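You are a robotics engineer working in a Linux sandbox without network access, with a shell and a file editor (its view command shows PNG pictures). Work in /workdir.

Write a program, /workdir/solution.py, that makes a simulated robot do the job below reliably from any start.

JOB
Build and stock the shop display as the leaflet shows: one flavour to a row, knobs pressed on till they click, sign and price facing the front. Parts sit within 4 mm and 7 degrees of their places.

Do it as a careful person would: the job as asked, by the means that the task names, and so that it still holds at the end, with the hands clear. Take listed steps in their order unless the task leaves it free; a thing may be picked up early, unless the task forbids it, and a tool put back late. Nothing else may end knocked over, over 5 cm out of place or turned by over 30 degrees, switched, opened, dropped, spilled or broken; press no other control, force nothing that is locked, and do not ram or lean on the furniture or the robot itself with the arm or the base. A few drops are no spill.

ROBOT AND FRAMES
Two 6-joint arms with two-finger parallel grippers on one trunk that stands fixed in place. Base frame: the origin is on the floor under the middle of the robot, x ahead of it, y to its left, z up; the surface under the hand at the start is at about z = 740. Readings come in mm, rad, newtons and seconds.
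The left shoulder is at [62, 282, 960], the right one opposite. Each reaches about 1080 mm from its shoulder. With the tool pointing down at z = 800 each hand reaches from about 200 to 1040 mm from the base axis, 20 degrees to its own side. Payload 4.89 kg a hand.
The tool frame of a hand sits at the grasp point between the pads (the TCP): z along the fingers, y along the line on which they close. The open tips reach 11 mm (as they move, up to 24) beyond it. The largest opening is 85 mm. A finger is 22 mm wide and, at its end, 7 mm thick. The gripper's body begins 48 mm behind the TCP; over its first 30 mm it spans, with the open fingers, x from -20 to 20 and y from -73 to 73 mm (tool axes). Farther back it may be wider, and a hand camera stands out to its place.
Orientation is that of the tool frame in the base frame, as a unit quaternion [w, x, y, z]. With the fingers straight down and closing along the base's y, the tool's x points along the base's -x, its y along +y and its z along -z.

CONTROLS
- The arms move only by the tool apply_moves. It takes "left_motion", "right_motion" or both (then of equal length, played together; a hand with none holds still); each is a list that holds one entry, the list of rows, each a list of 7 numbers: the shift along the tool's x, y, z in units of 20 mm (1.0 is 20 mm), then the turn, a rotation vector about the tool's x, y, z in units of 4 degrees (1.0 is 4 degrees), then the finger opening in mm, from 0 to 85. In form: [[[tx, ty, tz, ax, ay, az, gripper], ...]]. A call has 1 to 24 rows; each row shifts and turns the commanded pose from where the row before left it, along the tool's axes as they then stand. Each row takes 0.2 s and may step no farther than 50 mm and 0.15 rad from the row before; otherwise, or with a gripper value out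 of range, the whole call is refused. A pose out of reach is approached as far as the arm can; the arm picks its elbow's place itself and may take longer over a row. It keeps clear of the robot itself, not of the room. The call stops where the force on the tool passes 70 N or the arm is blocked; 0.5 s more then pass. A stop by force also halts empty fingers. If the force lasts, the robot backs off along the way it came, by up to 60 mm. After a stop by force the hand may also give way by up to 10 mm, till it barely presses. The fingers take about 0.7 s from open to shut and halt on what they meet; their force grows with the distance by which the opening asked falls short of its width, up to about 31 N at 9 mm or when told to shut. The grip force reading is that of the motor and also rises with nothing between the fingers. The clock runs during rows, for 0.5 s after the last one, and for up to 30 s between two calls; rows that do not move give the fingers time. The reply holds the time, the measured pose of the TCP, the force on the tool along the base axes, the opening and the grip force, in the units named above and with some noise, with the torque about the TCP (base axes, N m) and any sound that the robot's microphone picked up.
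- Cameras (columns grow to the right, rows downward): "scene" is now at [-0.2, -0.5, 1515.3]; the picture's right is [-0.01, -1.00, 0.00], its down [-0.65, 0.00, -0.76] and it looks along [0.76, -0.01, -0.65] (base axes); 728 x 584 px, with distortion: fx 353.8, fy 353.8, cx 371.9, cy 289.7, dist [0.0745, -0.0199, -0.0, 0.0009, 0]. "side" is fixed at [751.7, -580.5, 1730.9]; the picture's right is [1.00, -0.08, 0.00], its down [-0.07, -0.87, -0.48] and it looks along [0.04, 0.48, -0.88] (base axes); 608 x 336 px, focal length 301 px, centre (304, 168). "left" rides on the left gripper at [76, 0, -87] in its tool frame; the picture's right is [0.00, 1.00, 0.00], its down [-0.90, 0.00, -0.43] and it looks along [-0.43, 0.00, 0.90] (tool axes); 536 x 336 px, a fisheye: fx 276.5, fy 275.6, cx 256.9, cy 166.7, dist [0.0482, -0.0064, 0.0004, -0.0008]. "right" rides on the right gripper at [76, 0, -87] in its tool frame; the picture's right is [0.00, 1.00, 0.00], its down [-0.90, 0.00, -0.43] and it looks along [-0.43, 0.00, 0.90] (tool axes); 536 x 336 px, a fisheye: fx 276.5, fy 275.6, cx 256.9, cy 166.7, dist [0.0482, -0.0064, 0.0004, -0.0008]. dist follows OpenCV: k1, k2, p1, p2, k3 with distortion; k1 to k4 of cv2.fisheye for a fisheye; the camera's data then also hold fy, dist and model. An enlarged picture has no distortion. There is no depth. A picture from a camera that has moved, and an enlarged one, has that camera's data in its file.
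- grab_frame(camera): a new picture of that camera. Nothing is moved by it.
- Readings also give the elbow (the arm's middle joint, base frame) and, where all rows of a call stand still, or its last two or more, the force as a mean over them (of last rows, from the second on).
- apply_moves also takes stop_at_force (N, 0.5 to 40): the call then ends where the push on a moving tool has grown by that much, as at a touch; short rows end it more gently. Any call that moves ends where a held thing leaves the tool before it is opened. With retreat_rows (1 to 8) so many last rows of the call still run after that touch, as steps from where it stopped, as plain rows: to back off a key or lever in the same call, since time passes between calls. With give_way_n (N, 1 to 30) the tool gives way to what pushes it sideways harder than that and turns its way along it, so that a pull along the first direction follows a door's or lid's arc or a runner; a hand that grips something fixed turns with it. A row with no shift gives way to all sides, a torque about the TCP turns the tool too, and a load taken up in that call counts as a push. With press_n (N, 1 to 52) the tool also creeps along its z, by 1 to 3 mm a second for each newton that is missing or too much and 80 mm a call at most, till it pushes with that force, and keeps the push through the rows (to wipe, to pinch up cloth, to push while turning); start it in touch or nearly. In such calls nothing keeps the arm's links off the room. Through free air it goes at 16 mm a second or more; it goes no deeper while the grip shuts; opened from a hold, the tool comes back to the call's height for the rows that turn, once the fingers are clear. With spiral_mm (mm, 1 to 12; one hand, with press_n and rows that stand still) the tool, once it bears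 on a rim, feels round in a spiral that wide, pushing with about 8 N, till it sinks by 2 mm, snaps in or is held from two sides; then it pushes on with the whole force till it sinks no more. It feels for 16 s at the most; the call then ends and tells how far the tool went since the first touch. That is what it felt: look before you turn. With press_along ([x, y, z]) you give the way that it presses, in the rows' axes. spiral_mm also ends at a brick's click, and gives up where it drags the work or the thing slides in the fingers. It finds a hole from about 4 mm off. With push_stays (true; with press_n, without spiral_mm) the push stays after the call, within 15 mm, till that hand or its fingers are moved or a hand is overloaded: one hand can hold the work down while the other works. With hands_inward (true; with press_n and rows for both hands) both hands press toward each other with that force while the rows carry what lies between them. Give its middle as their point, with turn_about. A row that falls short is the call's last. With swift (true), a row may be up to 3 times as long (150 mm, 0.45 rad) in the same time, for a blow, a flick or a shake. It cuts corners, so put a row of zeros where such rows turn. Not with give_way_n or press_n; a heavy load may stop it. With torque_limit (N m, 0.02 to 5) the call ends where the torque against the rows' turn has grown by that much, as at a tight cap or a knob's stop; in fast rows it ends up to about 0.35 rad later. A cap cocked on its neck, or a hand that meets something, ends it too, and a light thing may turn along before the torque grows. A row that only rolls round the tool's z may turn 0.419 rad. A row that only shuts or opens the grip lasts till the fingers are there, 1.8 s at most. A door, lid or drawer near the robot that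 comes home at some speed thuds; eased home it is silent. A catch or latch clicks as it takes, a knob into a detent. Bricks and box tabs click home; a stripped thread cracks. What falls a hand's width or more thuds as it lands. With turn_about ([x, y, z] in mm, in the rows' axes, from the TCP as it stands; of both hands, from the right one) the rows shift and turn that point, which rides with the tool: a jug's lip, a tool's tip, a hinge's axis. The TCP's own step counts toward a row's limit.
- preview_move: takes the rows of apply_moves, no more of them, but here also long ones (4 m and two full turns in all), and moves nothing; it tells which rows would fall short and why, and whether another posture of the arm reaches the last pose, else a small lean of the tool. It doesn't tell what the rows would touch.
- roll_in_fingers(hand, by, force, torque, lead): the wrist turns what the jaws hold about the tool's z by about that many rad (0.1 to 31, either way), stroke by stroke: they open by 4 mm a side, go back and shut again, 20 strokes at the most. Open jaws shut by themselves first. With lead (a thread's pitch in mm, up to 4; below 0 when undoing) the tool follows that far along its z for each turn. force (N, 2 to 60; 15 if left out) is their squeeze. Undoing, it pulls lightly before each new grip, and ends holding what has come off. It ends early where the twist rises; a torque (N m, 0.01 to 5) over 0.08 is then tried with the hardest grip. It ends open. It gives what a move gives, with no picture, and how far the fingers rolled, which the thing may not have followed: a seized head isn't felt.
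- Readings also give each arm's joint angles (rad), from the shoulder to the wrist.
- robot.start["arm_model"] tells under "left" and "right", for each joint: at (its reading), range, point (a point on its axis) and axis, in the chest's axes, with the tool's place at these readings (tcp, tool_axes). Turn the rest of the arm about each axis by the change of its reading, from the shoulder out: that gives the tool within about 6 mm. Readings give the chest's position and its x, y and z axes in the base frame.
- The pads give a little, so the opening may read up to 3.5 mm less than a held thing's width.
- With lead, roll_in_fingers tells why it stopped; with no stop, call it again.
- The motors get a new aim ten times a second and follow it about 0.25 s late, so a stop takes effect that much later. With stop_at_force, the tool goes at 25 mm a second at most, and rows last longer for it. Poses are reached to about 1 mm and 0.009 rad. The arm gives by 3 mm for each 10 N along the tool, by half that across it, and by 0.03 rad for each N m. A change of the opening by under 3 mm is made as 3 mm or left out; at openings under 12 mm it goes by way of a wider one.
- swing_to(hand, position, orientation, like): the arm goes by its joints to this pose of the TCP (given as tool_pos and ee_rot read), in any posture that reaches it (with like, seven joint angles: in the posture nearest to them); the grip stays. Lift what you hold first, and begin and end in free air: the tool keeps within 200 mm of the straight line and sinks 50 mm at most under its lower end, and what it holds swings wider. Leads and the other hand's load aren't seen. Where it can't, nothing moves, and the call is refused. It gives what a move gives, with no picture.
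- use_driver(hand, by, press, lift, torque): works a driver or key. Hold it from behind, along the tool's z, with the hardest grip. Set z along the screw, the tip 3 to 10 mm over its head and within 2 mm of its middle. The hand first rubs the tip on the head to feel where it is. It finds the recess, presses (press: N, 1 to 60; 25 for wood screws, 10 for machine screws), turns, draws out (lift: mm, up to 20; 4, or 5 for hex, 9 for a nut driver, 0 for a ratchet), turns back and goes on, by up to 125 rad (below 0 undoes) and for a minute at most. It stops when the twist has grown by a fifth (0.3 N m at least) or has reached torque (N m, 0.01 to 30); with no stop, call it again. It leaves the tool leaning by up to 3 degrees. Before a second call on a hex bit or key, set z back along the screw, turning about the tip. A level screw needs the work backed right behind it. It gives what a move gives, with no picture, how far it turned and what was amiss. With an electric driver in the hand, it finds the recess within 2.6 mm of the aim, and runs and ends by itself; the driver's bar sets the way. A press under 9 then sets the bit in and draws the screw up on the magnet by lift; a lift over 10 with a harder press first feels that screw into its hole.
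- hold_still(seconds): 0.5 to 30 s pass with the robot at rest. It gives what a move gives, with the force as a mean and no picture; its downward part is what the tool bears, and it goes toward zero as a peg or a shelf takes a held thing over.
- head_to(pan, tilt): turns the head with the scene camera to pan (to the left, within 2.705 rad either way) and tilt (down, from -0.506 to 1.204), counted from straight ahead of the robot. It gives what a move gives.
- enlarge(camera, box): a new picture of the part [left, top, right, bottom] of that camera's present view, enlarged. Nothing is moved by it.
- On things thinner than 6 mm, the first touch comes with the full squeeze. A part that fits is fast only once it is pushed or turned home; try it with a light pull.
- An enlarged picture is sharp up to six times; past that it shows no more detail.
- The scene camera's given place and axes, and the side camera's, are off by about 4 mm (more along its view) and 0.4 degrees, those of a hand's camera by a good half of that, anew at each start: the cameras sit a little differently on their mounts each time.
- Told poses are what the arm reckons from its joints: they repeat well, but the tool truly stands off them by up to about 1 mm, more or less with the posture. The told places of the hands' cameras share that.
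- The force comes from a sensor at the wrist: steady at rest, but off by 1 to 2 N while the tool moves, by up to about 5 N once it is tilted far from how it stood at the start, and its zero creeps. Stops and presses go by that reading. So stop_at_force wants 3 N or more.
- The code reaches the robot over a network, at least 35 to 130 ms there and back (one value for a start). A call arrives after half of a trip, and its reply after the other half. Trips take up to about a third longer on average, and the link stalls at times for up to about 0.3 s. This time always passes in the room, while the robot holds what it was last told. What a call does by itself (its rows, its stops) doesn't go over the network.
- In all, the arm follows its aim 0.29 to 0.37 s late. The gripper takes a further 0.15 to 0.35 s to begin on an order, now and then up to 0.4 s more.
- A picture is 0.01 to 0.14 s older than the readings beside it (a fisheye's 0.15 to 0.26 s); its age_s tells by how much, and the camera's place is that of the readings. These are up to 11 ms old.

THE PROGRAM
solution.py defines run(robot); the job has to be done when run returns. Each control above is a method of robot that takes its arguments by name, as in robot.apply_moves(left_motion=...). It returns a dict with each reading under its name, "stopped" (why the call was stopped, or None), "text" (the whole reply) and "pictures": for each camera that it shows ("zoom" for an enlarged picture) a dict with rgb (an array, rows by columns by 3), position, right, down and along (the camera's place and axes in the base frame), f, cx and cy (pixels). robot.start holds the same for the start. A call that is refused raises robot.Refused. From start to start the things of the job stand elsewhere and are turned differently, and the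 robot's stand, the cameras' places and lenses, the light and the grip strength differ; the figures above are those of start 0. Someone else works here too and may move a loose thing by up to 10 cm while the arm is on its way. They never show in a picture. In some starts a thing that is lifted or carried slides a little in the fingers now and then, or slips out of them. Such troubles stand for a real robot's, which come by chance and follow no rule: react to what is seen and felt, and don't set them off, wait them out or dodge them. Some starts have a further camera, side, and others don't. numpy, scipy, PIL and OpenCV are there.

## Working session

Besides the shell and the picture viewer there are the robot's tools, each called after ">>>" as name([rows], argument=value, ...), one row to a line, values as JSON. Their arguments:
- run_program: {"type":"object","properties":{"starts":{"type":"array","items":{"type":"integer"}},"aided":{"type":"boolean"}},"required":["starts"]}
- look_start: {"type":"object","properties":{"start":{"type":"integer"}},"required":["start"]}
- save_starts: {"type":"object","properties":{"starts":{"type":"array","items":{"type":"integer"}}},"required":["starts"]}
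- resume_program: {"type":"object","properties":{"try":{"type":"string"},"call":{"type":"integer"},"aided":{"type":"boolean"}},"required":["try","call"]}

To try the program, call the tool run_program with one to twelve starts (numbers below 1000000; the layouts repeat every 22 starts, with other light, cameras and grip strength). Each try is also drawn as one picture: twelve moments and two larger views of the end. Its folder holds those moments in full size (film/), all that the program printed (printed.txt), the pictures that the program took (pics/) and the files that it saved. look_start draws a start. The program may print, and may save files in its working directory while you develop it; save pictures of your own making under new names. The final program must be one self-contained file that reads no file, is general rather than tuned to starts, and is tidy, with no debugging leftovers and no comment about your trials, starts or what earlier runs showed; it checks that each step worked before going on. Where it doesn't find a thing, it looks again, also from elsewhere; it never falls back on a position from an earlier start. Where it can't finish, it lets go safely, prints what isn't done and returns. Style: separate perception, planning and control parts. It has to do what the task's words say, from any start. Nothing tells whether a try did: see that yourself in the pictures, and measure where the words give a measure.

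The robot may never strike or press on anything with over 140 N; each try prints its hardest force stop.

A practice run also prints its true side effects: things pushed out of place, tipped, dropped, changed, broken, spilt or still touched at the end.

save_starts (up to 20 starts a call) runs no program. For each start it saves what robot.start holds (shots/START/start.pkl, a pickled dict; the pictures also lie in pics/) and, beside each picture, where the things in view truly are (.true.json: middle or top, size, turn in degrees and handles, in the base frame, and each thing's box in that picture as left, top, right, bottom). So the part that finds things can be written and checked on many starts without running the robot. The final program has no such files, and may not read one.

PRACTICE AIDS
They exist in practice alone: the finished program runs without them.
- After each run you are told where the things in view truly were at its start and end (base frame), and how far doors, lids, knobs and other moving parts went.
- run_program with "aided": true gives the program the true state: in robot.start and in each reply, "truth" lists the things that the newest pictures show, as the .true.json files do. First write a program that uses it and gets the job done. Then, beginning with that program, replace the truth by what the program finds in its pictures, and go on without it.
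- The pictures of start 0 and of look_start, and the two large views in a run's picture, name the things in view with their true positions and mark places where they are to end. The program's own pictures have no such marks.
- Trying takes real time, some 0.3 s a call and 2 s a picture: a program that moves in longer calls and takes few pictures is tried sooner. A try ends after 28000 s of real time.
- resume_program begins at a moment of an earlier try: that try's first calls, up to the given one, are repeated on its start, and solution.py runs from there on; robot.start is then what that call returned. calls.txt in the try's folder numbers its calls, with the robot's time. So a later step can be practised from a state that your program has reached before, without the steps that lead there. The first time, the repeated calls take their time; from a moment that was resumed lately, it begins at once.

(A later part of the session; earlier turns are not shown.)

```bash
cd /workdir && cat src/d_world.py
```

```text
# ======================================================================================
# Perception: the cameras, and what is known of the work
# ======================================================================================

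FLAT_DOUBT = (6.0, 6.0, 0.05, 1e-3, 1e-3, 0.08)
SEATED_DOUBT = (1.0, 1.0, 0.4, 0.004, 0.004, 0.005)
FREE_DOUBT = (4.0, 4.0, 4.0, 0.08, 0.08, 0.08)
GRIPPED_DOUBT = (0.6, 0.5, 0.5, 0.004, 0.006, 0.01)
SLID_DOUBT = (0.8, 0.5, 5.0, 0.004, 0.03, 0.01)
TWISTED_DOUBT = (5.0, 0.8, 5.0, 0.01, 0.15, 0.03)
HEAD_DOUBT = (2.0, 2.0, 4.0, 0.002, 0.002, 0.002)
MOUNT_DOUBT = {"left": (2.5, 2.5, 3.5, 0.005, 0.005, 0.005), "right": (2.5, 2.5, 3.5, 0.005, 0.005, 0.005),
               "scene": (20.0, 20.0, 20.0, 0.02, 0.02, 0.02)}


def camera_pose(picture):
    axes = np.c_[picture["right"], picture["down"], picture["along"]]
    return make_pose(picture["position"], Rotation.from_matrix(axes).as_matrix())


class Eyes:
    """Takes the pictures and keeps each camera's mounting error and colour cast."""

    def __init__(self, robot, arms):
        self.robot, self.arms = robot, arms
        self.lenses = robot.start["pictures"]
        self.mounts = {camera: np.eye(4) for camera in MOUNT_DOUBT}
        self.tones = {camera: table_tone(colour_features(self.lenses[camera]["rgb"]), 0.01)
                      for camera in MOUNT_DOUBT}

    def enlarge(self, camera, low, high):
        limits = self.lenses[camera]["rgb"].shape[1::-1]
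        frame = [int(edge) for edge in np.clip([low, high], 0, limits).ravel()]
        picture = self.robot.enlarge(camera=camera, box=frame)["pictures"]["zoom"]
        view = View(camera, picture["rgb"], camera_pose(picture) @ self.mounts[camera], picture["f"],
                    (picture["cx"], picture["cy"]))
        if view.tone is None:
            view.tone = self.tones[camera]
        self.tones[camera] = view.tone
        view.blockers = [solid for arm in self.arms for solid in arm.solids()]
        snapshot(view)  #D
        return view

    def from_hand(self, arm, half_width=185):
        lens = self.lenses[arm.name]
        return self.enlarge(arm.name, (lens["cx"] - half_width, 0), (lens["cx"] + half_width, 2 * lens["cy"]))

    def from_head(self, points):
        lens = self.lenses["scene"]
        local = transform(inverse(camera_pose(lens)), points)
        slopes = local[:, :2] / local[:, 2:]
        squares = dot(slopes, slopes)[:, None]
        pixels = slopes * (1 + lens["dist"][0] * squares + lens["dist"][1] * squares ** 2) * lens["f"]
        pixels += (lens["cx"], lens["cy"])
        return self.enlarge("scene", pixels.min(0) - 4, pixels.max(0) + 4)

    def overview(self):
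        """The whole table top, seen from the head."""
        tiles = [self.from_head(lattice((540, 1200), (y - 260, y + 260), (TABLE, TABLE + 120)))
                 for y in (-500, -60, 380)]
        view = stitch(tiles)
        view.tone, view.blockers = self.tones["scene"] if view.tone is None else view.tone, tiles[0].blockers
        return view

    def calibrate(self, base, views):
        """Finds how the cameras really sit from several views of the base; tells if that worked."""
        head, hand = (next(view for view in views if (view.camera == "scene") == wanted) for wanted in (True, False))
        told = {view.camera: view.pose for view in views}
        from_head = base.pose
        match = Matcher(hand, BASE, hand.outline(hand.blockers, 3.0)).search(circle(base.pose[:, 3], 50))
        if not match.good:
            return False
        base.pose = min((match.pose, match.pose @ turn(EZ * np.pi)), key=lambda pose: misfit(BASE, pose, from_head)[1])
        fit_edges([hand], [Unknown([base], base.pose, FLAT_DOUBT)], [base], 6.0)
        head.pose = base.pose @ inverse(from_head) @ head.pose
        unknown = Unknown([base], base.pose, FLAT_DOUBT)
        fit_edges(views, [unknown], [base], 10.0, {camera: MOUNT_DOUBT[camera] for camera in told})
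        note("calibration", unknown.agreement)  #D
        if unknown.agreement < 0.7:
            return False
        for camera, pose in {view.camera: view.pose for view in views}.items():
            self.mounts[camera] = self.mounts[camera] @ inverse(told[camera]) @ pose
        return True


class World:
    """What is known of the table, the loose parts and the display."""

    def __init__(self):
        self.table = None
        self.things = []
        self.steps = leaflet_steps()
        self.places = [place for step in self.steps for place in step]
        self.held = None
        self.upset = False  # whether parts may have fallen

    @property
    def base(self):
        return next((thing for thing in self.things if thing.kind is BASE), None)

    def fitted(self):
        return [place.thing for place in self.places if place.thing]

    def display(self):
        return [self.base] + self.fitted()

    def display_span(self, height=220):
        return transform(self.base.pose, lattice((-145, 145), (-120, 120), (0, height)))

    def loose(self, *kinds):
        taken = self.fitted() + [self.held]
        return [thing for thing in self.things if thing not in taken and (not kinds or thing.kind in kinds)]

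    def astray(self):
        """The loose parts that don't stand on the table."""
        return [thing for thing in self.loose() if thing.pose[2, 2] < np.cos(6 * DEG) or thing.pose[2, 3] > TABLE + 6]

    def missing(self):
        return [kind for kind, count in KIT.items() if sum(thing.kind is kind for thing in self.things) < count]

    def others(self, *things):
        return [thing for thing in self.things if thing not in things]

    def forget(self, thing, fallen=False):
        self.things.remove(thing)
        self.upset |= fallen or not thing.upright
        for place in self.places:
            if place.thing is thing:
                place.thing = None

    def goal(self, place):
        """The pose for a part, allowing for the play of the parts that carry it."""
        due, found = [], []
        for support in place.supports:
            if support.thing:
                marks = np.outer((-PEG_X, PEG_X) if support.kind is SHELF else (0,), EX)
                due.append(transform(support.pose, marks))
                seen = transform(inverse(self.base.pose) @ support.thing.pose, marks)
                found.append(seen[np.argsort(seen[:, 0])])
        if not due:
            return self.base.pose @ place.pose
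        due, found = np.vstack(due), np.vstack(found)
        twist = np.arctan2(*(found[-1] - found[0])[1::-1]) if len(due) > 1 else 0.0
        play = shift(*(found - due).mean(0)[:2]) @ turn(EZ * twist, due.mean(0))
        return self.base.pose @ play @ place.pose

    def covered(self, view, but=(), margin=3.0):
        """Mask of the pixels that the robot and the known things account for."""
        return np.any([view.outline(view.blockers, margin)] + [view.accounted_for(thing) for thing in self.others(*but)], 0)

    def matcher(self, view, kind, but=()):
        covered = self.covered(view, but)
        if kind is LEAFLET:
            covered |= ~view.hull(np.c_[self.table, np.full(4, TABLE)])
        return Matcher(view, kind, covered, solids_of(self.loose(LEAFLET)))

    def levels(self):
        """Outline and height over the table of each surface on which a part can land."""
        boards = [thing.solids()[0] for thing in self.others(self.held) if thing.kind in (BASE, SHELF)]
        tops = [board.corners()[[1, 3, 7, 5]] for board in boards]
        return [(self.table, 0.0)] + [(top[:, :2], top[0, 2] - TABLE) for top in tops]

    def find(self, view, kind):
        """One more part of a kind that stands on the table in a view, or None."""
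        match = self.matcher(view, kind).search(self.table)
        thing = Thing(kind, match.pose, sure=not self.upset and kind is not PRICE)
        if match.good and (kind is LEAFLET or self.refine(view, thing, match.pose)) and self.has_room(thing):
            note("found", kind.name, thing.pose[:3, 3], match.score, match.share)  #D
            return thing
        return None

    def find_missing(self, view):
        """Looks for the parts whose whereabouts aren't known; returns those found."""
        known = len(self.things)
        for kind in self.missing():
            while kind in self.missing() and (thing := self.find(view, kind)):
                self.things.append(thing)
        return self.things[known:]

    def strays(self, view):
        """Points where a view shows something unknown, first those with the colours of the missing parts."""
        rows, columns = np.indices(view.rgb.shape[:2])
        ground = view.on_level(np.c_[columns.ravel(), rows.ravel()], TABLE)
        over_work = (inside_by(self.table, ground) > 8).reshape(rows.shape) | view.outline(solids_of(self.display()))
        known = self.covered(view, margin=8.0) | view.outline(solids_of(self.loose(LEAFLET)), 8.0)
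        strange = over_work & ~known & (view.chances["table"] < 0.3) & (view.rgb.max(-1) > 0)
        strange = cv2.morphologyEx(strange.astype(np.uint8), cv2.MORPH_OPEN, np.ones((4, 4), np.uint8))
        count, patches, _, centres = cv2.connectedComponentsWithStats(strange)
        colours = {colour for kind in self.missing() for colour in kind.solids[0].colours}
        weights = np.bincount(patches.ravel(), (0.2 + view.chance(colours)).ravel())
        found = []
        for patch in range(1, count):
            ray = view.on_level(centres[[patch] * 40], TABLE + np.linspace(170, 14, 40)[:, None])
            free = clearance(solids_of(self.things), ray[:, None], np.array([8.0])) > 0
            point = ray[max(np.cumprod(free).sum() - 1, 0)]
            found.append((weights[patch] * (length(point - view.eye) / view.focal) ** 2, point))
        return [point for area, point in sorted(found, key=lambda stray: -stray[0]) if area > 90]

    def identify(self, views, point, kind):
        """How well close views bear out a part of a kind near a point, lying any way, and that part."""
        matchers, best = [self.matcher(view, kind) for view in views], (0.0, None)
        heights = {round(height) for region, height in self.levels() if inside_by(region, point) > -40}
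        matches = [matcher.search(circle(point, 45 + kind.size.max() / 4), raised(rest, height))
                   for height, rest, matcher in itertools.product(heights, kind.rests, matchers)]
        starts = sorted((match.pose for match in matches if match.good),
                        key=lambda pose: -sum(matcher.judge(pose).score for matcher in matchers))
        for start in starts[:5]:
            thing = Thing(kind, tumble(matchers, start))
            unknown = Unknown([thing], make_pose(thing.middle()), FREE_DOUBT)
            fit_edges(views, [unknown], self.things, 4.0)
            for pose in (thing.pose, thing.pose @ turn(EZ * np.pi)):
                judged = [matcher.judge(pose) for matcher in matchers]
                score = sum(match.score for match in judged) / max(sum(match.share for match in judged), 0.5)
                note("  lies", kind.name, transform(pose, kind.middle), pose[2, 2], unknown.agreement, unknown.count, score)  #D
                merit = unknown.agreement + score + 0.03 * thing.upright
                if unknown.borne_out and score > 0.4 and merit > max(best[0], 1.15) and self.has_room(thing):
                    best = (merit, Thing(kind, self.settled(kind, pose)))
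        return best

    def settled(self, kind, pose):
        """A pose with any slight tilt or height over a surface taken out."""
        up, middle = pose[:3, 2], transform(pose, kind.middle)
        if up[2] < np.cos(5 * DEG):
            return pose
        pose = turn(swing(up, EZ), middle) @ pose
        floors = np.array([TABLE + height - depth for _, height in self.levels() for depth in (0, POCKET_DEPTH)])
        drop = min(floors - pose[2, 3], key=abs)
        return raised(pose, drop * (abs(drop) < 2.5))

    def faces_away(self, view, thing):
        """Whether a part's label shows on the side that was taken for its back."""
        matcher = self.matcher(view, thing.kind, [thing])
        return matcher.near(thing.pose @ turn(EZ * np.pi)).score > matcher.near(thing.pose).score + 0.2

    def refine(self, view, thing, start):
        """Fits a thing to its edges, from a pose and at that height; tells how well they agree, or 0."""
        before, thing.pose = thing.pose, start
        unknown = Unknown([thing], make_pose(start[:3, 3]), FLAT_DOUBT)
        fit_edges([view], [unknown], self.things, 4.0)
        if not unknown.borne_out:
            thing.pose = before
        return unknown.agreement * unknown.borne_out

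    def has_room(self, thing):
        spheres = thing.kind.spheres
        centres = transform(thing.pose[None], spheres[:, :3])
        return clearance(solids_of(self.others(thing)), centres, spheres[:, 3])[0] > -6

    def still_there(self, view, thing, exact):
        """Whether a view shows a part where it was, or None if too little of that place shows."""
        pose, match = thing.pose, self.matcher(view, thing.kind, [thing]).near(thing.pose)
        if not exact and match.good and length((match.pose - pose)[:3, 3]) < 7:
            return True
        agreement = self.refine(view, thing, pose)
        if agreement < 0.7 and match.good:
            fitted, thing.pose = thing.pose, match.pose
            if self.refine(view, thing, match.pose) < agreement:
                thing.pose = fitted
        if agreement or match.good:
            return True
        note("not seen", thing.kind.name, thing.pose[:2, 3], match.score, match.share)  #D
        return False if match.share > 0.5 else None

    def check_loose(self, view, around=None):
        """Checks the loose parts in a view and looks for any that are gone; returns those seen."""
        things = [thing for thing in self.loose()
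                  if thing.kind not in (LEAFLET, BASE) and view.shows(view.project(thing.middle()))]
        if around is not None:
            things = [thing for thing in things if length((thing.middle() - around)[:2]) < 110 + thing.kind.size[0] / 2]
        seen = self.find_missing(view)
        answers = [self.still_there(view, thing, around is not None) for thing in things]
        for thing, answer in zip(things, answers):
            if answer is False:
                self.forget(thing)
            elif answer:
                seen.append(thing)
        return seen + (self.find_missing(view) if False in answers else [])

    def fit_display(self, views, reach=5.0):
        """Fits the base and all that stands on it as one; tells whether it was seen there."""
        things = self.display()
        before = [thing.pose for thing in things]
        unknown = Unknown(things, self.base.pose, FLAT_DOUBT)
        heads = {"scene": HEAD_DOUBT} if len({view.camera == "scene" for view in views}) > 1 else {}
        fit_edges(views, [unknown], self.things, reach, heads)
        note("display", (self.base.pose - before[0])[:3, 3], unknown.agreement, unknown.count)  #D
        if not unknown.borne_out:
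            for thing, pose in zip(things, before):
                thing.pose = pose
        return unknown.borne_out

    def fit_seated(self, views, things):
        """Fits parts of the display within their play."""
        for thing in things:
            before, unknown = thing.pose, Unknown([thing], thing.pose, SEATED_DOUBT)
            fit_edges(views, [unknown], self.things, 1.8)
            note("  seat", thing.kind.name, unknown.agreement, unknown.count, delta(before, before, thing.pose))  #D
            if not unknown.borne_out:
                thing.pose = before

    def fit_anew(self, views, thing, frame, guesses, lowest=-np.inf):
        """Fits a thing from guesses: each a motion of a frame, a doubt and a handicap, the likeliest first.

        Returns the number of the guess that was borne out best, or None, and its agreement.
        """
        expected, best = thing.pose, (-1.0, None, 0.0, thing.pose)
        for number, (motion, doubt, handicap) in enumerate(guesses):
            if best[0] > 0.95 - handicap:
                break
            thing.pose = frame @ motion @ inverse(frame) @ expected
            unknown = Unknown([thing], frame @ motion, doubt)
            fit_edges(views, [unknown], self.things, np.clip(1.2 * max(doubt), 2, 5))
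            note("  fit", thing.kind.name, unknown.agreement, unknown.count, delta(frame, expected, thing.pose))  #D
            if unknown.borne_out and thing.pose[2, 3] > lowest and unknown.agreement - handicap > best[0]:
                best = (unknown.agreement - handicap, number, unknown.agreement, thing.pose)
        _, number, agreement, thing.pose = best
        return number, agreement

    def fit_held(self, views, tool):
        """Fits the part in a hand; tells whether it was seen, and whether it has slid."""
        closing = unit(tool[:3, 1] * (1, 1, 0))
        frame = make_pose(transform(tool, EZ * 14), np.c_[np.cross(closing, EZ), closing, EZ])
        twists = np.array([0, -12, 12]) / self.held.kind.size.max()
        guesses = [(shift(), GRIPPED_DOUBT, 0.0), (shift(z=-6), SLID_DOUBT, 0.14), (shift(z=-12), SLID_DOUBT, 0.17)]
        guesses += [(turn(EY * angle), TWISTED_DOUBT, 0.18) for angle in twists] + [(shift(z=4), SLID_DOUBT, 0.2)]
        number, _ = self.fit_anew(views, self.held, frame, guesses)
        return number is not None, bool(number)

    def fit_placed(self, views, thing):
        """Fits a part that should be in its place; tells whether it was seen, and whether it surely sits."""
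        frame = make_pose(thing.pose[:3, 3], self.base.pose[:3, :3])
        motions = [shift(), shift(z=5), shift(z=11)] + [shift(*(6 * way + 7 * EZ)) for way in ring(4)]
        guesses = [(shift(), SEATED_DOUBT, 0.0)] + [(motion, FREE_DOUBT, 0.12) for motion in motions]
        number, agreement = self.fit_anew(views, thing, frame, guesses, thing.pose[2, 3] - 2)
        return number is not None, number == 0 and agreement > 0.65

    def in_place(self, thing, place):
        distance, angle = misfit(thing.kind, thing.pose, self.base.pose @ place.pose)
        note("seated", place.name, distance, angle / DEG, (inverse(self.base.pose @ place.pose) @ thing.pose)[:3, 3])  #D
        return distance < 3.2 and angle < 5 * DEG

    def display_stands(self, view):
        """Whether the head's view shows the display where it is thought to be."""
        things = [Thing(thing.kind, thing.pose) for thing in self.display()]
        unknown = Unknown(things, self.base.pose, FLAT_DOUBT)
        fit_edges([view], [unknown], things + self.others(*self.display()), 5.0)
        return unknown.borne_out and misfit(BASE, things[0].pose, self.base.pose)[0] < 4

    def find_display(self, view):
        """Looks for the display around where it last stood; tells whether it was found."""
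        things, pose = self.display(), self.base.pose
        solids = [solid.moved(inverse(pose)) for solid in solids_of(things)]
        matcher = self.matcher(view, Kind("display", solids, 2 * np.pi), things)
        match = matcher.search(circle(pose[:, 3], 150))
        if not match.good:
            return False
        found = min((match.pose, match.pose @ turn(EZ * np.pi)), key=lambda option: misfit(BASE, option, pose)[1])
        self.move_display(found)
        return self.fit_display([view], 8.0)

    def move_display(self, pose):
        motion = flat_pose(*pose[:2, 3], TABLE, yaw_of(pose)) @ inverse(self.base.pose)
        for thing in self.display():
            thing.pose = motion @ thing.pose
```

```bash
cd /workdir && cat src/e_planning.py
```

```text
# ======================================================================================
# Planning: grips
# ======================================================================================

APPROACH_GAP, RELEASE_GAP = 12.0, 6.0
LIFT = 65.0

# Ways to pinch each kind: x and height of the point between the pads, lowest height that the
# pads may reach down to, width, direction of closing (0 is along the part's y), and cost.
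PINCHES = {
    SHORT_POST: [(0, 15, 3.5, 24, 0, 0), (0, 19, 7, 24, 0, 0.6)],
    TALL_POST: [(0, 42, 24, 24, 0, 0), (0, 50, 36, 24, 0, 0.5)],
    KNOB: [(0, 12, 3.5, 22, 0, 0)],
    SHELF: [(0, 8, 1.5, 58, 0, 0), (-22, 8, 1.5, 58, 0, 1.5), (22, 8, 1.5, 58, 0, 1.5)],
    SIGN: [(x, 100, 80, 12, yaw, abs(x) / 20) for x in (0, -25, 25) for yaw in (0, np.pi)],
    PRICE: [(x, 25, low, 14, yaw, cost) for yaw in (0, np.pi)
            for x, low, cost in ((0, 11, 0), (-28, 12, 0.3), (28, 12, 0.3), (-28, 19, 0.8), (28, 19, 0.8))],
    **{kind: [(0, 46, 31, 52, 0, 0), (0, 47, 36, 52, 0, 0.5)] for kind in TUBS}}

# The same for fallen parts: x and height of the point, the axis along which the pads close, and width.
FALLEN_PINCHES = {
    SHORT_POST: [(0, 13, EY, 24), (0, 19, EY, 24), (0, 24.5, EZ, 49)],
    TALL_POST: [(0, 36, EY, 24)],
    KNOB: [(0, 8, EY, 22), (0, 12, EY, 22), (0, 10, EZ, 20)],
    SHELF: [],
    SIGN: [(-PEG_X, 40, EX, 10), (PEG_X, 40, EX, 10), (0, 91, EZ, 46)],
    PRICE: [(0, 13, EX, 80), (0, 19, EX, 80), (0, 16, EZ, 32)],
    **{kind: [(0, 46, EY, 52), (0, 20, EY, 47), (0, 26, EZ, 52)] for kind in TUBS}}


@dataclass(eq=False)
class Grip:
    """The tool's pose in the frame of the part that it holds."""
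    tool: np.ndarray
    width: float
    cost: float = 0.0


def pinch(point, depth, width, yaw, tilt):
    return tool_poses([*point, yaw, 0, tilt]) @ shift(z=depth - tip_reach(width))


def pinch_depth(room, tilt):
    """How far the tips may reach past a point that has so much room below it."""
    return min((room - PAD_HALF_WIDTH * abs(np.sin(tilt))) / np.cos(tilt), 22)


@lru_cache(maxsize=None)
def hand_spheres(opening):
    return np.vstack([solid.spheres() for solid in finger_solids(opening)]
                     + [solid.spheres(1.1) for solid in HAND_SOLIDS + [CAMERA_GUARD]])


def spares_the_part(kind, grip):
    """Whether only the pads touch a part in a grip."""
    spheres = hand_spheres(round(grip.width + 1))
    margins = np.where(spheres[:, 2] < -45, 5.0, -0.5)
    return clearance(kind.solids, transform(grip.tool[None], spheres[:, :3]), spheres[:, 3] + margins)[0] > 0


def upright_grips(kind):
    return [Grip(pinch((x, 0, height), depth, width, yaw, tilt), width, cost + (tilt / (28 * DEG)) ** 2)
            for x, height, lowest, width, yaw, cost in PINCHES[kind] for tilt in np.arange(-48, 49, 8) * DEG
            if (depth := pinch_depth(height - lowest, tilt)) > 2]


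def fallen_grips(kind):
    """Grips from all round each line of closing; shallow ones cost more."""
    grips = []
    for x, height, axis, width in FALLEN_PINCHES[kind]:
        frame = shift(x, 0, height) @ turn(swing(EY, axis))
        tilts = np.arange(0, 360, 12) if kind.period or axis is not EZ else [0]
        yaws = (0, np.pi) if kind.period or axis is EZ else [0]
        for tilt, yaw, depth in itertools.product(tilts, yaws, (10, 3.5) if kind in TUBS else (5, 2, -1.5)):
            slanted = abs(np.sin(2 * tilt * DEG)) > 0.9 and axis is not EZ
            if depth > 0 or slanted:
                grips.append(Grip(frame @ pinch((0, 0, 0), depth, width, yaw, tilt * DEG), width, 0.15 * (10 - depth)))
    return grips


@lru_cache(maxsize=None)
def grips_of(kind, upright=True):
    return [grip for grip in (upright_grips if upright else fallen_grips)(kind) if spares_the_part(kind, grip)]


def lift_height(kind):
    """How far a part is lifted straight up before it is carried off."""
    return {SIGN: 36.0, SHELF: 48.0}.get(kind, LIFT)


def hand_gaps(arm, tools, opening, obstacles, limit=30.0):
    """For each tool pose, the least gap between hand or wrist and the obstacles; 0 on the table."""
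    spheres = hand_spheres(round(opening))
    link_centres, link_radii = arm.link_spheres(tools)
    centres = np.concatenate([transform(tools, spheres[:, :3]), link_centres], 1)
    radii = np.r_[spheres[:, 3], link_radii]
    over_table = centres[..., 2] - radii - TABLE - np.r_[6.0 * (spheres[:, 2] < -45), 20 + 0 * link_radii]
    return np.where(over_table.min(1) > 0.5, clearance(obstacles, centres, radii, limit), 0.0)


def part_gaps(kind, poses, obstacles, limit=30.0):
    return clearance(obstacles, transform(poses, kind.spheres[:, :3]), kind.spheres[:, 3], limit)


def stance_costs(arm, tools, opening, lift, obstacles):
    """Cost of each tool pose, from the room and the reach that it has when rising straight up."""
    costs, steep = np.full(len(tools), np.inf), tools[:, 2, 2] < -0.55
    tools = tools[steep]
    slack = np.minimum(arm.slack(tools), arm.slack(raised(tools, lift)))
    gaps = np.where(slack > 0, 14.0, 0.0)
    for height in lift * np.array([0, 0.15, 0.35, 0.65, 1]):
        alive = np.flatnonzero(gaps > 0.8)
        if len(alive):
            gaps[alive] = np.minimum(gaps[alive], hand_gaps(arm, raised(tools[alive], height), opening, obstacles, 14.0))
    joints = arm.solve(tools)
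    costs[steep] = (np.where(gaps > 0.8, 8 / np.maximum(gaps + 0.5, 1), np.inf) + np.maximum(1 - slack / 30, 0) ** 2
                    + 0.15 * joints["roll"] ** 2 + 0.5 * joints["splay"] ** 2)
    return costs


def best_stances(arm, grips, poses, spare_opening, lift, obstacles):
    """For each grip, the least cost over the part's possible poses and the pose that has it."""
    tools = poses[None] @ np.array([grip.tool for grip in grips])[:, None]
    widths = np.array([grip.width for grip in grips])
    costs = np.zeros(tools.shape[:2])
    for width in np.unique(widths):
        opening = min(width + spare_opening, FULL_OPENING)
        found = stance_costs(arm, tools[widths == width].reshape(-1, 4, 4), opening, lift, obstacles)
        costs[widths == width] = found.reshape(-1, len(poses))
    return costs.min(1), poses[costs.argmin(1)]


# ======================================================================================
# Planning: paths
# ======================================================================================

def along_path(waypoints, step, turn_step):
    """Rows of tool coordinates through the waypoints, the first left out."""
    rows = []
    for start, end in zip(waypoints, waypoints[1:]):
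        count = max(length((end - start)[:3]) / step, np.abs(end - start)[3:].sum() / turn_step)
        if count > 1e-3:
            rows += list(np.linspace(start, end, int(np.ceil(count)) + 1)[1:])
    return np.array(rows or waypoints[-1:])


def exit_waypoints(arm, start, height, spare):
    """Straight up as far as the arm reaches, then up to the height and in till there is reach to spare."""
    column = np.tile(start, (12, 1))
    column[:, 2] = np.linspace(start[2], height, 12)
    reached = np.cumprod(arm.slack(tool_poses(column)) > 0).sum()
    inward = np.r_[unit(arm.shoulder[:2] - start[:2]), np.zeros(4)]
    row = column[-1] + np.arange(0, 400, 8)[:, None] * inward
    return [column[max(reached - 1, 0)], row[np.argmax(arm.slack(tool_poses(row)) > spare)]]


def plan_path(arm, start, goal, opening, obstacles, load=None):
    """Waypoints from one tool pose to another, or None.  A load is a kind and its pose in the tool."""
    def gaps(waypoints):
        tools = tool_poses(np.vstack([waypoints[0], along_path(waypoints, 12, 0.07)]))
        if arm.slack(tools[1:]).min() < -2:
            return -1.0
        found = hand_gaps(arm, tools, opening, obstacles).min()
        if load:
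            poses = tools @ load[1]
            over_table = transform(poses, load[0].corners)[..., 2].min() - TABLE
            found = min(found, part_gaps(load[0], poses, obstacles).min(), over_table)
        return found

    start, goal = arm.coordinates(start), arm.coordinates(goal)
    at_start, at_goal = gaps([start, start]), gaps([goal, goal])
    if length((goal - start)[:3]) < 40 and gaps([start, goal]) > min(at_start, at_goal, 12) - 1:
        return [start, goal]
    best, best_merit = None, -np.inf
    for rise, spare in itertools.product((0, 25, 50, 80, 115, 155, 200), (4, 70, 170)):
        height = max(start[2], goal[2]) + rise
        out, back = (exit_waypoints(arm, end, height, spare) for end in (start, goal))
        crossing = gaps([out[1], back[1]])
        merit = min(crossing, 24) - 0.01 * rise - 0.005 * spare
        if crossing < 4 or merit <= best_merit:
            continue
        if gaps([start] + out) > min(at_start - 1, 5) and gaps([goal] + back) > min(at_goal - 1, 5):
            best, best_merit = [start] + out + back[::-1] + [goal], merit
            if crossing >= 24:
                break
    return best


def viewpoint(arm, target, distance, yaw):
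    """A tool pose from which the hand's camera sees a point, leaning no more than the reach demands."""
    outward = unit(np.r_[target[:2] - arm.shoulder[:2], 0])
    upright = tool_poses([0, 0, 0, np.arctan2(outward[1], outward[0]) + yaw, 0, 0])
    for lean in np.arange(0, 42, 3) * DEG:
        tool = turn(np.cross(outward, EZ) * lean) @ upright
        camera = tool @ CAMERA_IN_TOOL
        tool[:3, 3] = target - distance * camera[:3, :3] @ unit(np.array([0, -0.15, 1])) - camera[:3, 3]
        if arm.slack(tool[None])[0] > 15:
            return tool
    return None


def parking_pose(arm):
    return tool_poses([480, -600 * arm.inward, TABLE + 310, 0, 0, 0])


# ======================================================================================
# Planning: moving the parts and the base
# ======================================================================================

@dataclass(eq=False)
class Transfer:
    """One arm takes a thing, which is in the pose start, with a grip and brings it to the pose end."""
    arm: Kinematics
    thing: Thing
    grip: Grip
    start: np.ndarray
    end: np.ndarray
    cost: float
    spare_opening: float = APPROACH_GAP


def tipped_toward(thing, point, lean):
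    """The pose of the sign when it is tipped on its feet toward a point."""
    side = np.sign(transform(inverse(thing.pose), point)[1])
    return thing.pose @ turn(EX * -side * lean, np.array([0, side * 14.0, 0]))


class Planner:
    """Chooses arms, grips, free spots on the table and the base's place."""

    def __init__(self, world, arms):
        self.world, self.arms = world, arms
        self.reserved, self.moved_aside = [], []

    def obstacles(self, *but):
        """The solids of all other things; the loose sign, which tips at a touch, is given a wide berth."""
        tippy = self.world.loose(SIGN)
        return [solid.grown(5.0 * (thing in tippy)) for thing in self.world.others(*but) for solid in thing.solids()]

    def pickups(self, thing, *but):
        """For each arm and grip that can take a thing, a transfer that goes no farther."""
        kind, grips, lift = thing.kind, grips_of(thing.kind, thing.upright), lift_height(thing.kind)
        obstacles = self.obstacles(thing, *but)
        neighbours = solids_of(self.world.others(thing, *but, *self.world.display()))
        best = {}
        for arm in self.arms if grips else ():
            ways = [(equivalents(kind, thing.pose), APPROACH_GAP, 0.0)]
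            if kind is SIGN and thing.upright:
                ways += [(tipped_toward(thing, arm.shoulder, lean * DEG)[None], 26 + 3.4 * lean, 1 + lean / 5)
                         for lean in (5, 9, 13, 17)]
            for poses, spare, extra in ways:
                column = np.array([raised(poses[0], height) for height in np.linspace(10, lift, 6)])
                if part_gaps(kind, column, neighbours).min() < -2:
                    continue
                for grip, cost, pose in zip(grips, *best_stances(arm, grips, poses, spare, lift, obstacles)):
                    transfer = Transfer(arm, thing, grip, pose, pose, grip.cost + cost + extra, spare)
                    best[arm, grip] = min(transfer, best.get((arm, grip), transfer), key=lambda option: option.cost)
        return [transfer for transfer in best.values() if np.isfinite(transfer.cost)]

    def transfers(self, pickups, ends):
        """The ways to carry on from the pickups to any of the poses, the cheapest first."""
        found = []
        for arm in self.arms:
            if own := [pickup for pickup in pickups if pickup.arm is arm]:
                thing = own[0].thing
                stances = best_stances(arm, [pickup.grip for pickup in own], ends, RELEASE_GAP,
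                                       lift_height(thing.kind), self.obstacles(thing))
                found += [replace(pickup, end=end, cost=pickup.cost + cost)
                          for pickup, cost, end in zip(own, *stances) if np.isfinite(cost)]
        return sorted(found, key=lambda transfer: transfer.cost)

    def first_with_path(self, transfers):
        for transfer in transfers[:8]:
            kind, grip = transfer.thing.kind, transfer.grip
            start, end = (raised(pose @ grip.tool, lift_height(kind)) for pose in (transfer.start, transfer.end))
            if plan_path(transfer.arm, start, end, grip.width, self.obstacles(transfer.thing), (kind, inverse(grip.tool))):
                return transfer
        return None

    def direct(self, thing, place):
        return self.first_with_path(self.transfers(self.pickups(thing), equivalents(thing.kind, self.world.goal(place))))

    def free_spots(self, thing, arms, rest, count=4):
        """Poses on the table with room around them that are handy for the arms, the best first.

        A part that is to lie on its side points at the robot, ready to be stood up.
        """
        kind, table = thing.kind, self.world.table
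        if abs(rest[2, 2]) < 0.5:
            yaws = [np.pi - np.arctan2(rest[1, 2], rest[0, 2])]
        else:
            yaws = yaw_of(self.world.base.pose) + np.array([0, np.pi / 2] if kind.period else [0])
        spots = lattice(*[np.arange(low, high, 14.0) for low, high in zip(table.min(0), table.max(0))], yaws)
        farthest = np.max([length(spots[:, :2] - arm.shoulder[:2]) for arm in arms], 0)
        poses, farthest = resting(spots[farthest < 960], rest), farthest[farthest < 960]
        footprint = kind.corners[transform(rest, kind.corners)[:, 2] < 4]
        margins = inside_by(table, transform(poses, footprint)).min(1)
        gaps = part_gaps(kind, poses, self.obstacles(thing) + self.reserved, 50.0 if thing.upright else 110.0)
        costs = (60 / np.maximum(gaps, 1) + 40 / np.maximum(margins, 1) + (np.maximum(farthest - 780, 0) / 110) ** 2
                 + length(poses[:, :2, 3] - thing.pose[:2, 3]) / 700)
        costs[(gaps < 12) | (margins < 15)] = np.inf
        chosen = []
        while len(chosen) < count and np.isfinite(costs.min()):
            chosen.append(poses[costs.argmin()])
            costs[length(poses[:, :2, 3] - chosen[-1][:2, 3]) < 50] = np.inf
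        return chosen

    def to_free_spots(self, pickups, rest, later_arm=None):
        """Transfers to free spots, from which the given arm can take the thing later."""
        for arm in sorted({pickup.arm for pickup in pickups}, key=lambda arm: length(arm.shoulder - pickups[0].start[:3, 3])):
            own = [pickup for pickup in pickups if pickup.arm is arm]
            thing = own[0].thing
            for spot in self.free_spots(thing, [arm, later_arm or arm], rest):
                ends = equivalents(thing.kind, spot)
                if thing.kind is PRICE or not thing.upright:
                    ends = np.vstack([ends, turn(EZ * np.pi, transform(spot, thing.kind.middle)) @ ends])
                if transfer := self.first_with_path(self.transfers(own, ends)):
                    yield transfer

    def stand_aside(self, thing, later_arm=None):
        """A transfer that stands a thing on a free spot, or None."""
        return next(self.to_free_spots(self.pickups(thing), np.eye(4), later_arm), None)

    def set_aside(self, thing):
        """The same, or else a first step: a fallen part is laid where it can be stood up from."""
        if (transfer := self.stand_aside(thing)) or thing.upright:
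            return transfer
        pickups, pose = self.pickups(thing), thing.pose
        for rest in thing.kind.rests[1:]:
            for transfer in self.to_free_spots(pickups, rest):
                thing.pose = transfer.end
                helps = self.stand_aside(thing) if rest[2, 2] > -0.5 else self.moved_aside.count(thing) < 2
                thing.pose = pose
                if helps:
                    return transfer
        return None

    def drop_off(self, arm):
        """A transfer that takes what an arm holds to a free spot, or None."""
        thing, grip = arm.load, Grip(inverse(arm.hold), arm.load_width)
        rest = min(thing.kind.rests, key=lambda rest: length(rest[2, :3] - thing.pose[2, :3]))
        for spot in self.free_spots(thing, [arm], rest, 8):
            costs, ends = best_stances(arm, [grip], equivalents(thing.kind, spot), RELEASE_GAP,
                                       lift_height(thing.kind), self.obstacles(thing))
            if np.isfinite(costs[0]):
                return Transfer(arm, thing, grip, thing.pose, ends[0], costs[0])
        return None

    def placing_arm(self, place):
        """The arm that gets a part into a place most easily."""
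        kind, obstacles = place.kind, solids_of(self.world.display())
        grips, poses = grips_of(kind), equivalents(kind, self.world.goal(place))
        return min(self.arms, key=lambda arm: np.min(
            best_stances(arm, grips, poses, RELEASE_GAP, lift_height(kind), obstacles)[0] + [grip.cost for grip in grips]))

    def blockers(self, thing):
        """The loose parts near a thing, first those without which the hands would get at it better."""
        gaps = {other: part_gaps(thing.kind, thing.pose[None], other.solids(), 110.0)[0]
                for other in self.world.loose(*PINCHES) if other is not thing and self.moved_aside.count(other) < 2}
        near = sorted((other for other in gaps if gaps[other] < 110), key=gaps.get)
        return sorted(near[:5], key=lambda other: -len(self.pickups(thing, other)))

    def make_room(self, things):
        """A transfer that takes away a part which hinders the hands from getting at any of the things."""
        return next(filter(None, (self.set_aside(other) for thing in things for other in self.blockers(thing))), None)

    def tidy_up(self):
        """The next move toward having all loose parts stand on the table, or None."""
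        things = sorted(self.world.astray(), key=lambda thing: -thing.middle()[2])
        return next(filter(None, map(self.set_aside, things)), None) or self.make_room(things)

    def next_transfer(self, place):
        """The next move toward filling a place, and whether it ends there."""
        goal, direct = self.world.goal(place), []
        things = sorted((thing for thing in self.world.loose(place.kind) if thing.upright),
                        key=lambda thing: length(thing.middle() - goal[:3, 3]))
        for thing in things:
            if not any(transfer.cost < 7 for transfer in direct):
                direct += filter(None, [self.direct(thing, place)])
        best = min(direct, key=lambda transfer: transfer.cost, default=None)
        if best and best.cost < 11:
            return best, True
        arm = self.placing_arm(place)
        for thing in things:
            if self.moved_aside.count(thing) < (1 if best else 2):
                transfer = self.stand_aside(thing, arm)
                if transfer and (best is None or transfer.cost < best.cost - 2):
                    return transfer, False
        return (best, True) if best else (self.make_room(things), False)

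    def stretch(self, poses):
        """How hard it is to reach the back row with the base in each of the poses."""
        left, right = sorted(self.arms, key=lambda arm: arm.inward)
        back_row = transform(poses, [(0, BACK_ROW, 0), (POCKET_XS[-1], BACK_ROW, 0)])[..., :2]
        return ((np.maximum(length(back_row[:, 0] - right.shoulder[:2]) - 855, 0) / 18) ** 2
                + (np.maximum(length(back_row[:, 1] - left.shoulder[:2]) - 960, 0) / 30) ** 2)

    def base_goal(self):
        """Where the base should stand, and the solids that it sweeps on its way there.

        There it faces the robot and its back row is within easy reach; on the way it meets
        as few parts as may be.
        """
        world, start = self.world, self.world.base.pose
        facing = -np.pi / 2
        yaws = {facing, facing + np.clip(wrap(yaw_of(start) - facing), -8 * DEG, 8 * DEG)}
        spots = lattice(start[0, 3] + np.arange(-200, 41, 10), start[1, 3] + np.arange(-120, 121, 15), sorted(yaws))
        goals = resting(spots, np.eye(4))
        costs = (self.stretch(goals) + length(goals[:, :2, 3] - start[:2, 3]) / 150
                 + np.abs(wrap(yaw_of(goals) - yaw_of(start))))
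        costs[inside_by(world.table, transform(goals, BASE.solids[0].corners())).min(1) < 12] = np.inf
        best = (np.inf, None)
        for index in np.argsort(costs)[:120]:
            if costs[index] >= best[0]:
                break
            penalties = [{LEAFLET: 100, SIGN: 6, SHELF: 3}.get(thing.kind, 1) for thing in self.in_the_way(goals[index])]
            best = min(best, (costs[index] + sum(penalties), goals[index]), key=lambda option: option[0])
        return best[1]

    def base_track(self, goal):
        """Poses of the base as it slides to a goal and turns there."""
        start = self.world.base.pose
        first, last = (np.r_[pose[:2, 3], yaw_of(pose)] for pose in (start, goal))
        last[2] = first[2] + wrap(last[2] - first[2])
        corner = np.r_[last[:2], first[2]]
        slide = np.linspace(first, corner, int(length(corner - first) / 12) + 2)
        swivel = np.linspace(corner, last, int(abs(last[2] - first[2]) / 0.05) + 2)
        return resting(np.vstack([slide, swivel[1:]]), np.eye(4))

    def in_the_way(self, goal):
        """The things that the base would meet, or come closer to than is good, on its way to a goal."""
        track, board = self.base_track(goal), BASE.solids[0]
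        backs = np.linalg.inv(track @ board.pose)
        found = []
        for thing in self.world.others(*self.world.display()):
            spheres = thing.kind.spheres[thing.kind.spheres[:, 2] < 50]
            local = transform(backs, transform(thing.pose, spheres[:, :3]))
            gaps = (length(np.maximum(np.abs(local[..., :2]) - board.half[:2], 0)) - spheres[:, 3]).min(1)
            if gaps.min() < min(12, gaps[0] - 2):
                found.append(thing)
        return found

    def base_grip(self, goal):
        """An arm and a grip on the bridge between two pockets with which to slide the base."""
        track, options = self.base_track(goal), []
        obstacles = self.obstacles(self.world.base)
        for arm, x, yaw, tilt in itertools.product(self.arms, (-34, 34), (-np.pi / 2, np.pi / 2), np.arange(-16, 17, 8) * DEG):
            tool = pinch((x, BASE_ROW, BASE_HEIGHT - 2), pinch_depth(POCKET_DEPTH - 3.5, tilt), 25, yaw, tilt)
            tools = track @ tool
            rolls = arm.solve(tools)["roll"]
            if np.abs(np.diff(rolls)).max() < 1:
                cost = stance_costs(arm, tools, 45, LIFT, obstacles).max() + (tilt / (10 * DEG)) ** 2
                options.append(Transfer(arm, self.world.base, Grip(tool, 25), track[0], goal, cost, 18.0))
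        best = min(options, key=lambda transfer: transfer.cost)
        return best if np.isfinite(best.cost) else None
```

```bash
cd /workdir && cat src/f_control.py src/z_debug.py
```

```text
# ======================================================================================
# Control: the arms
# ======================================================================================

class Trouble(Exception):
    """A step did not go as it should."""


def pose_reading(reply, name):
    rotation = Rotation.from_quat(np.roll(reply[name + "_ee_rot"], -1))
    return make_pose(reply[name + "_tool_pos"], rotation.as_matrix())


class Arm(Kinematics):
    """Drives one arm and keeps its commanded pose, its readings and what it holds."""

    def __init__(self, robot, name):
        super().__init__(name, robot.start)
        self.robot = robot
        self.load = self.hold = self.firm_hold = self.load_width = None
        self.heard_click = False
        self.read(robot.start)
        self.command, self.opening = self.pose, FULL_OPENING

    def read(self, reply):
        self.pose = pose_reading(reply, self.name)
        self.gap = reply[self.name + "_finger_gap"]
        self.force = np.array(reply[self.name + "_wrist_force"])
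        self.heard_click |= any(sound in str(reply.get("heard")) for sound in ("snap", "click"))
        if self.load:
            self.load.pose = self.pose @ self.hold

    def solids(self):
        return self.outline(self.pose, min(self.gap, FULL_OPENING))

    def play(self, poses, rest=0, **options):
        """Commands the poses, a row each, and then some rows at rest; returns the last reply."""
        poses = list(poses)
        poses += (poses[-1:] or [self.command]) * rest
        for first in range(0, len(poses), 24):
            batch = poses[first:first + 24]
            steps = inverse(np.array([self.command] + batch[:-1])) @ np.array(batch)
            rows = np.c_[steps[:, :3, 3] / 20, rotvec_of(steps) / (4 * DEG), np.full(len(batch), self.opening)]
            reply = self.robot.apply_moves(**{self.name + "_motion": [rows.tolist()]}, **options)
            self.read(reply)
            self.command = self.pose if reply["stopped"] or "press_n" in options else batch[-1]
            trace(self, reply, options)  #D
            if self.load and (abs(self.gap - self.load_width) > 4 or "left the tool" in str(reply["stopped"])):
                raise Trouble(f"the {self.load.kind.name} slipped in the fingers")
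            if reply["stopped"]:
                break
        return reply

    def travel(self, waypoints):
        """Goes through free air along the waypoints, easing in and out."""
        fine = np.vstack([self.coordinates(self.command), along_path(waypoints, 3.0, 0.009)])
        picks, speed = [0], 0
        while picks[-1] < len(fine) - 1:
            left = len(fine) - 1 - picks[-1]
            speed = min(speed + 4, 13, int(np.sqrt(6 * left)) + 1, left)
            picks.append(picks[-1] + speed)
        reply = self.play(tool_poses(fine[picks[1:]]), rest=2)
        error = inverse(self.command) @ self.pose
        if length(error[:3, 3]) > 3 or length(rotvec_of(error)) > 0.02:
            self.command = self.pose
        if reply["stopped"]:
            raise Trouble(f"the {self.name} arm stopped: {reply['stopped']}")

    def glide(self, motion, step, rest=0, **options):
        """Moves the commanded pose by a small motion, given in the base frame, in rows of a given length."""
        start, end = self.command, motion @ self.command
        rotvec, way = rotvec_of(motion), (end - start)[:3, 3]
        count = int(max(length(way) / step, length(rotvec) / 0.04)) + 1
        poses = [shift(*way * part) @ turn(rotvec * part, start[:3, 3]) @ start
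                 for part in np.arange(1, count + 1) / count]
        return self.play(poses, rest, **options)

    def settle(self, goal, marks=((0, 0, 15),), tolerance=0.4, tries=5):
        """Brings marks that ride with the tool to where they are at the goal, going by the readings."""
        marks, wanted = np.array(marks, float), transform(goal, marks)
        for attempt in range(tries):
            error = length(transform(self.pose, marks) - wanted).max()
            if error < tolerance * (1 + 0.25 * attempt):
                break
            motion = goal @ inverse(self.pose)
            if attempt:
                middle = transform(self.pose, marks).mean(0)
                rotvec = rotvec_of(motion) * 0.7 * (len(marks) > 1)
                motion = shift(*0.7 * (wanted.mean(0) - middle)) @ turn(rotvec, middle)
            reply = self.glide(motion, 10.0, rest=1)
            if reply["stopped"]:
                raise Trouble(f"the {self.name} arm stopped: {reply['stopped']}")
        note("settle", attempt, (transform(self.pose, marks) - wanted).ravel())  #D

    def rise(self, height, step=12.0):
        return self.glide(shift(z=height), step, rest=2)

    def feel_down(self, depth, force, step=2.5):
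        """Goes straight down, but no farther than to a touch; tells whether it touched."""
        return bool(self.glide(shift(z=-depth), step, rest=2, stop_at_force=force)["stopped"])

    def press_down(self, force, **options):
        return self.play([], rest=8, press_n=force, press_along=(-self.pose[2, :3]).tolist(), **options)

    def set_fingers(self, opening):
        opening, before = float(np.clip(opening, 0, FULL_OPENING)), self.opening
        self.opening = opening
        if opening != before:
            self.play([], rest=3)

    def take(self, thing, hold):
        self.load, self.hold, self.firm_hold, self.load_width = thing, hold, hold, self.gap
        thing.pose = self.pose @ hold

    def let_go(self, opening):
        self.load = None
        self.set_fingers(opening)


# development only
import pickle as _pickle
_D = dict(job=None, clock=0.0, n=0, file=None)
def _fmt(a):
    try: return _fmt0(a)
    except Exception: return str(a)
def _guarded(run):
    def wrapped(robot):
        try: run(robot)
        except Exception:
            import traceback; text = traceback.format_exc(); note("CRASH", text)
            raise SystemExit("CRASH " + " | ".join(text.splitlines()[-4:])[:300])
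    return wrapped
def _fmt0(a):
    if isinstance(a, (float, np.floating)): return "%.2f" % a
    if isinstance(a, (np.ndarray, tuple)): return "[" + " ".join("%.1f" % v if abs(v) > 0.3 or isinstance(a, np.ndarray) else "%.3f" % v for v in np.ravel(a)) + "]"
    return str(a)
def note(*a):
    with open("log.txt", "a") as f: f.write("%.0f " % _D["clock"] + " ".join(_fmt(x) for x in a) + "\n")
def delta(frame, a, b):
    d = inverse(frame) @ b @ inverse(a) @ frame
    return np.r_[d[:3, 3], rotvec_of(d) / DEG]
import time as _time
_T0 = _time.time()
def trace(arm, reply, options):
    if reply["clock"] > 4000 or _time.time() - _T0 > 3000: raise SystemExit("watchdog")
    _D["clock"] = reply["clock"]; _D["n"] += 1
    extra = {k: v for k, v in reply.items() if not k.startswith(("left", "right", "chest", "head", "stopped")) and k not in ("text", "clock", "pictures", "stopped", "truth")}
    with open("moves.txt", "a") as f:
        f.write("#%d %.1f %s %s %s gap %.1f F %s T %s %s %s %s\n" % (_D["n"], reply["clock"], arm.name[0], _fmt(arm.pose[:3, 3]), _fmt(arm.pose[:3, 3] - arm.command[:3, 3]), arm.gap, _fmt(arm.force), reply[arm.name + "_wrist_torque"], options or "", (reply["stopped"] or "")[:75], extra or ""))
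    if extra or (reply["stopped"] and "stop_at_force" not in options): note("REPLY", reply["stopped"], extra)
def start_notes(job): _D["job"] = job
def snapshot(view):
    _D["n"] += 1; w = _D["job"].world
    note("pic", _D["n"], view.camera)
    with open("snaps.pkl", "ab") as f:
        _pickle.dump(dict(n=_D["n"], camera=view.camera, jpg=cv2.imencode(".jpg", view.rgb[..., ::-1], [1, 95])[1], pose=view.pose, f=view.focal, c=view.centre, tone=view.tone,
                          arms=[(a.name, a.pose, a.gap) for a in _D["job"].arms], table=w.table, held=w.things.index(w.held) if w.held in w.things else None,
                          fitted=[w.things.index(p.thing) if p.thing else None for p in w.places], things=[(t.kind.name, t.pose) for t in w.things]), f)
class Faulty:
    """Practice only: lets go of a carried part in mid-air, as a slip would."""
    def __init__(self, robot, chances):
        self.robot, self.chances, self.force = robot, dict(chances), False
        self.rng = np.random.default_rng(int(abs(sum(robot.start["left_tool_pos"]) * 1000)) + int(robot.start["pictures"]["scene"]["rgb"].sum() % 100000))
    def __getattr__(self, name): return getattr(self.robot, name)
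    def apply_moves(self, **kw):
        job = _D["job"]; key = next(k for k in kw if k.endswith("_motion")); rows = kw[key][0]
        arm = next(a for a in job.arms if key.startswith(a.name))
        moving = sum(any(abs(v) > 1e-6 for v in r[:6]) for r in rows)
        if arm.load and len(kw) == 1 and moving >= 6 and rows[0][6] == 0:
            name = arm.load.kind.name; chance = self.chances.get(name, self.chances.get(name.split()[-1], 0))
            if self.force or self.rng.random() < chance:
                for k in (name, name.split()[-1]):
                    if k in self.chances: self.chances[k] *= 0.5
                k = max(moving - 4, 2) if self.force else int(self.rng.integers(2, moving))
                rows = [r[:6] + [0.0 if i < k else min(arm.load_width + 14, 85)] for i, r in enumerate(rows[:k + 3])]
                self.robot.apply_moves(**{key: [rows]})
                reply = dict(self.robot.apply_moves(**{key: [[[0.0] * 7] * 3]}))
                reply["stopped"] = "injected: the held thing left the tool"
                note("INJECTED", name, reply[arm.name + "_tool_pos"])
                return reply
        return self.robot.apply_moves(**kw)
run = _guarded(run)
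```

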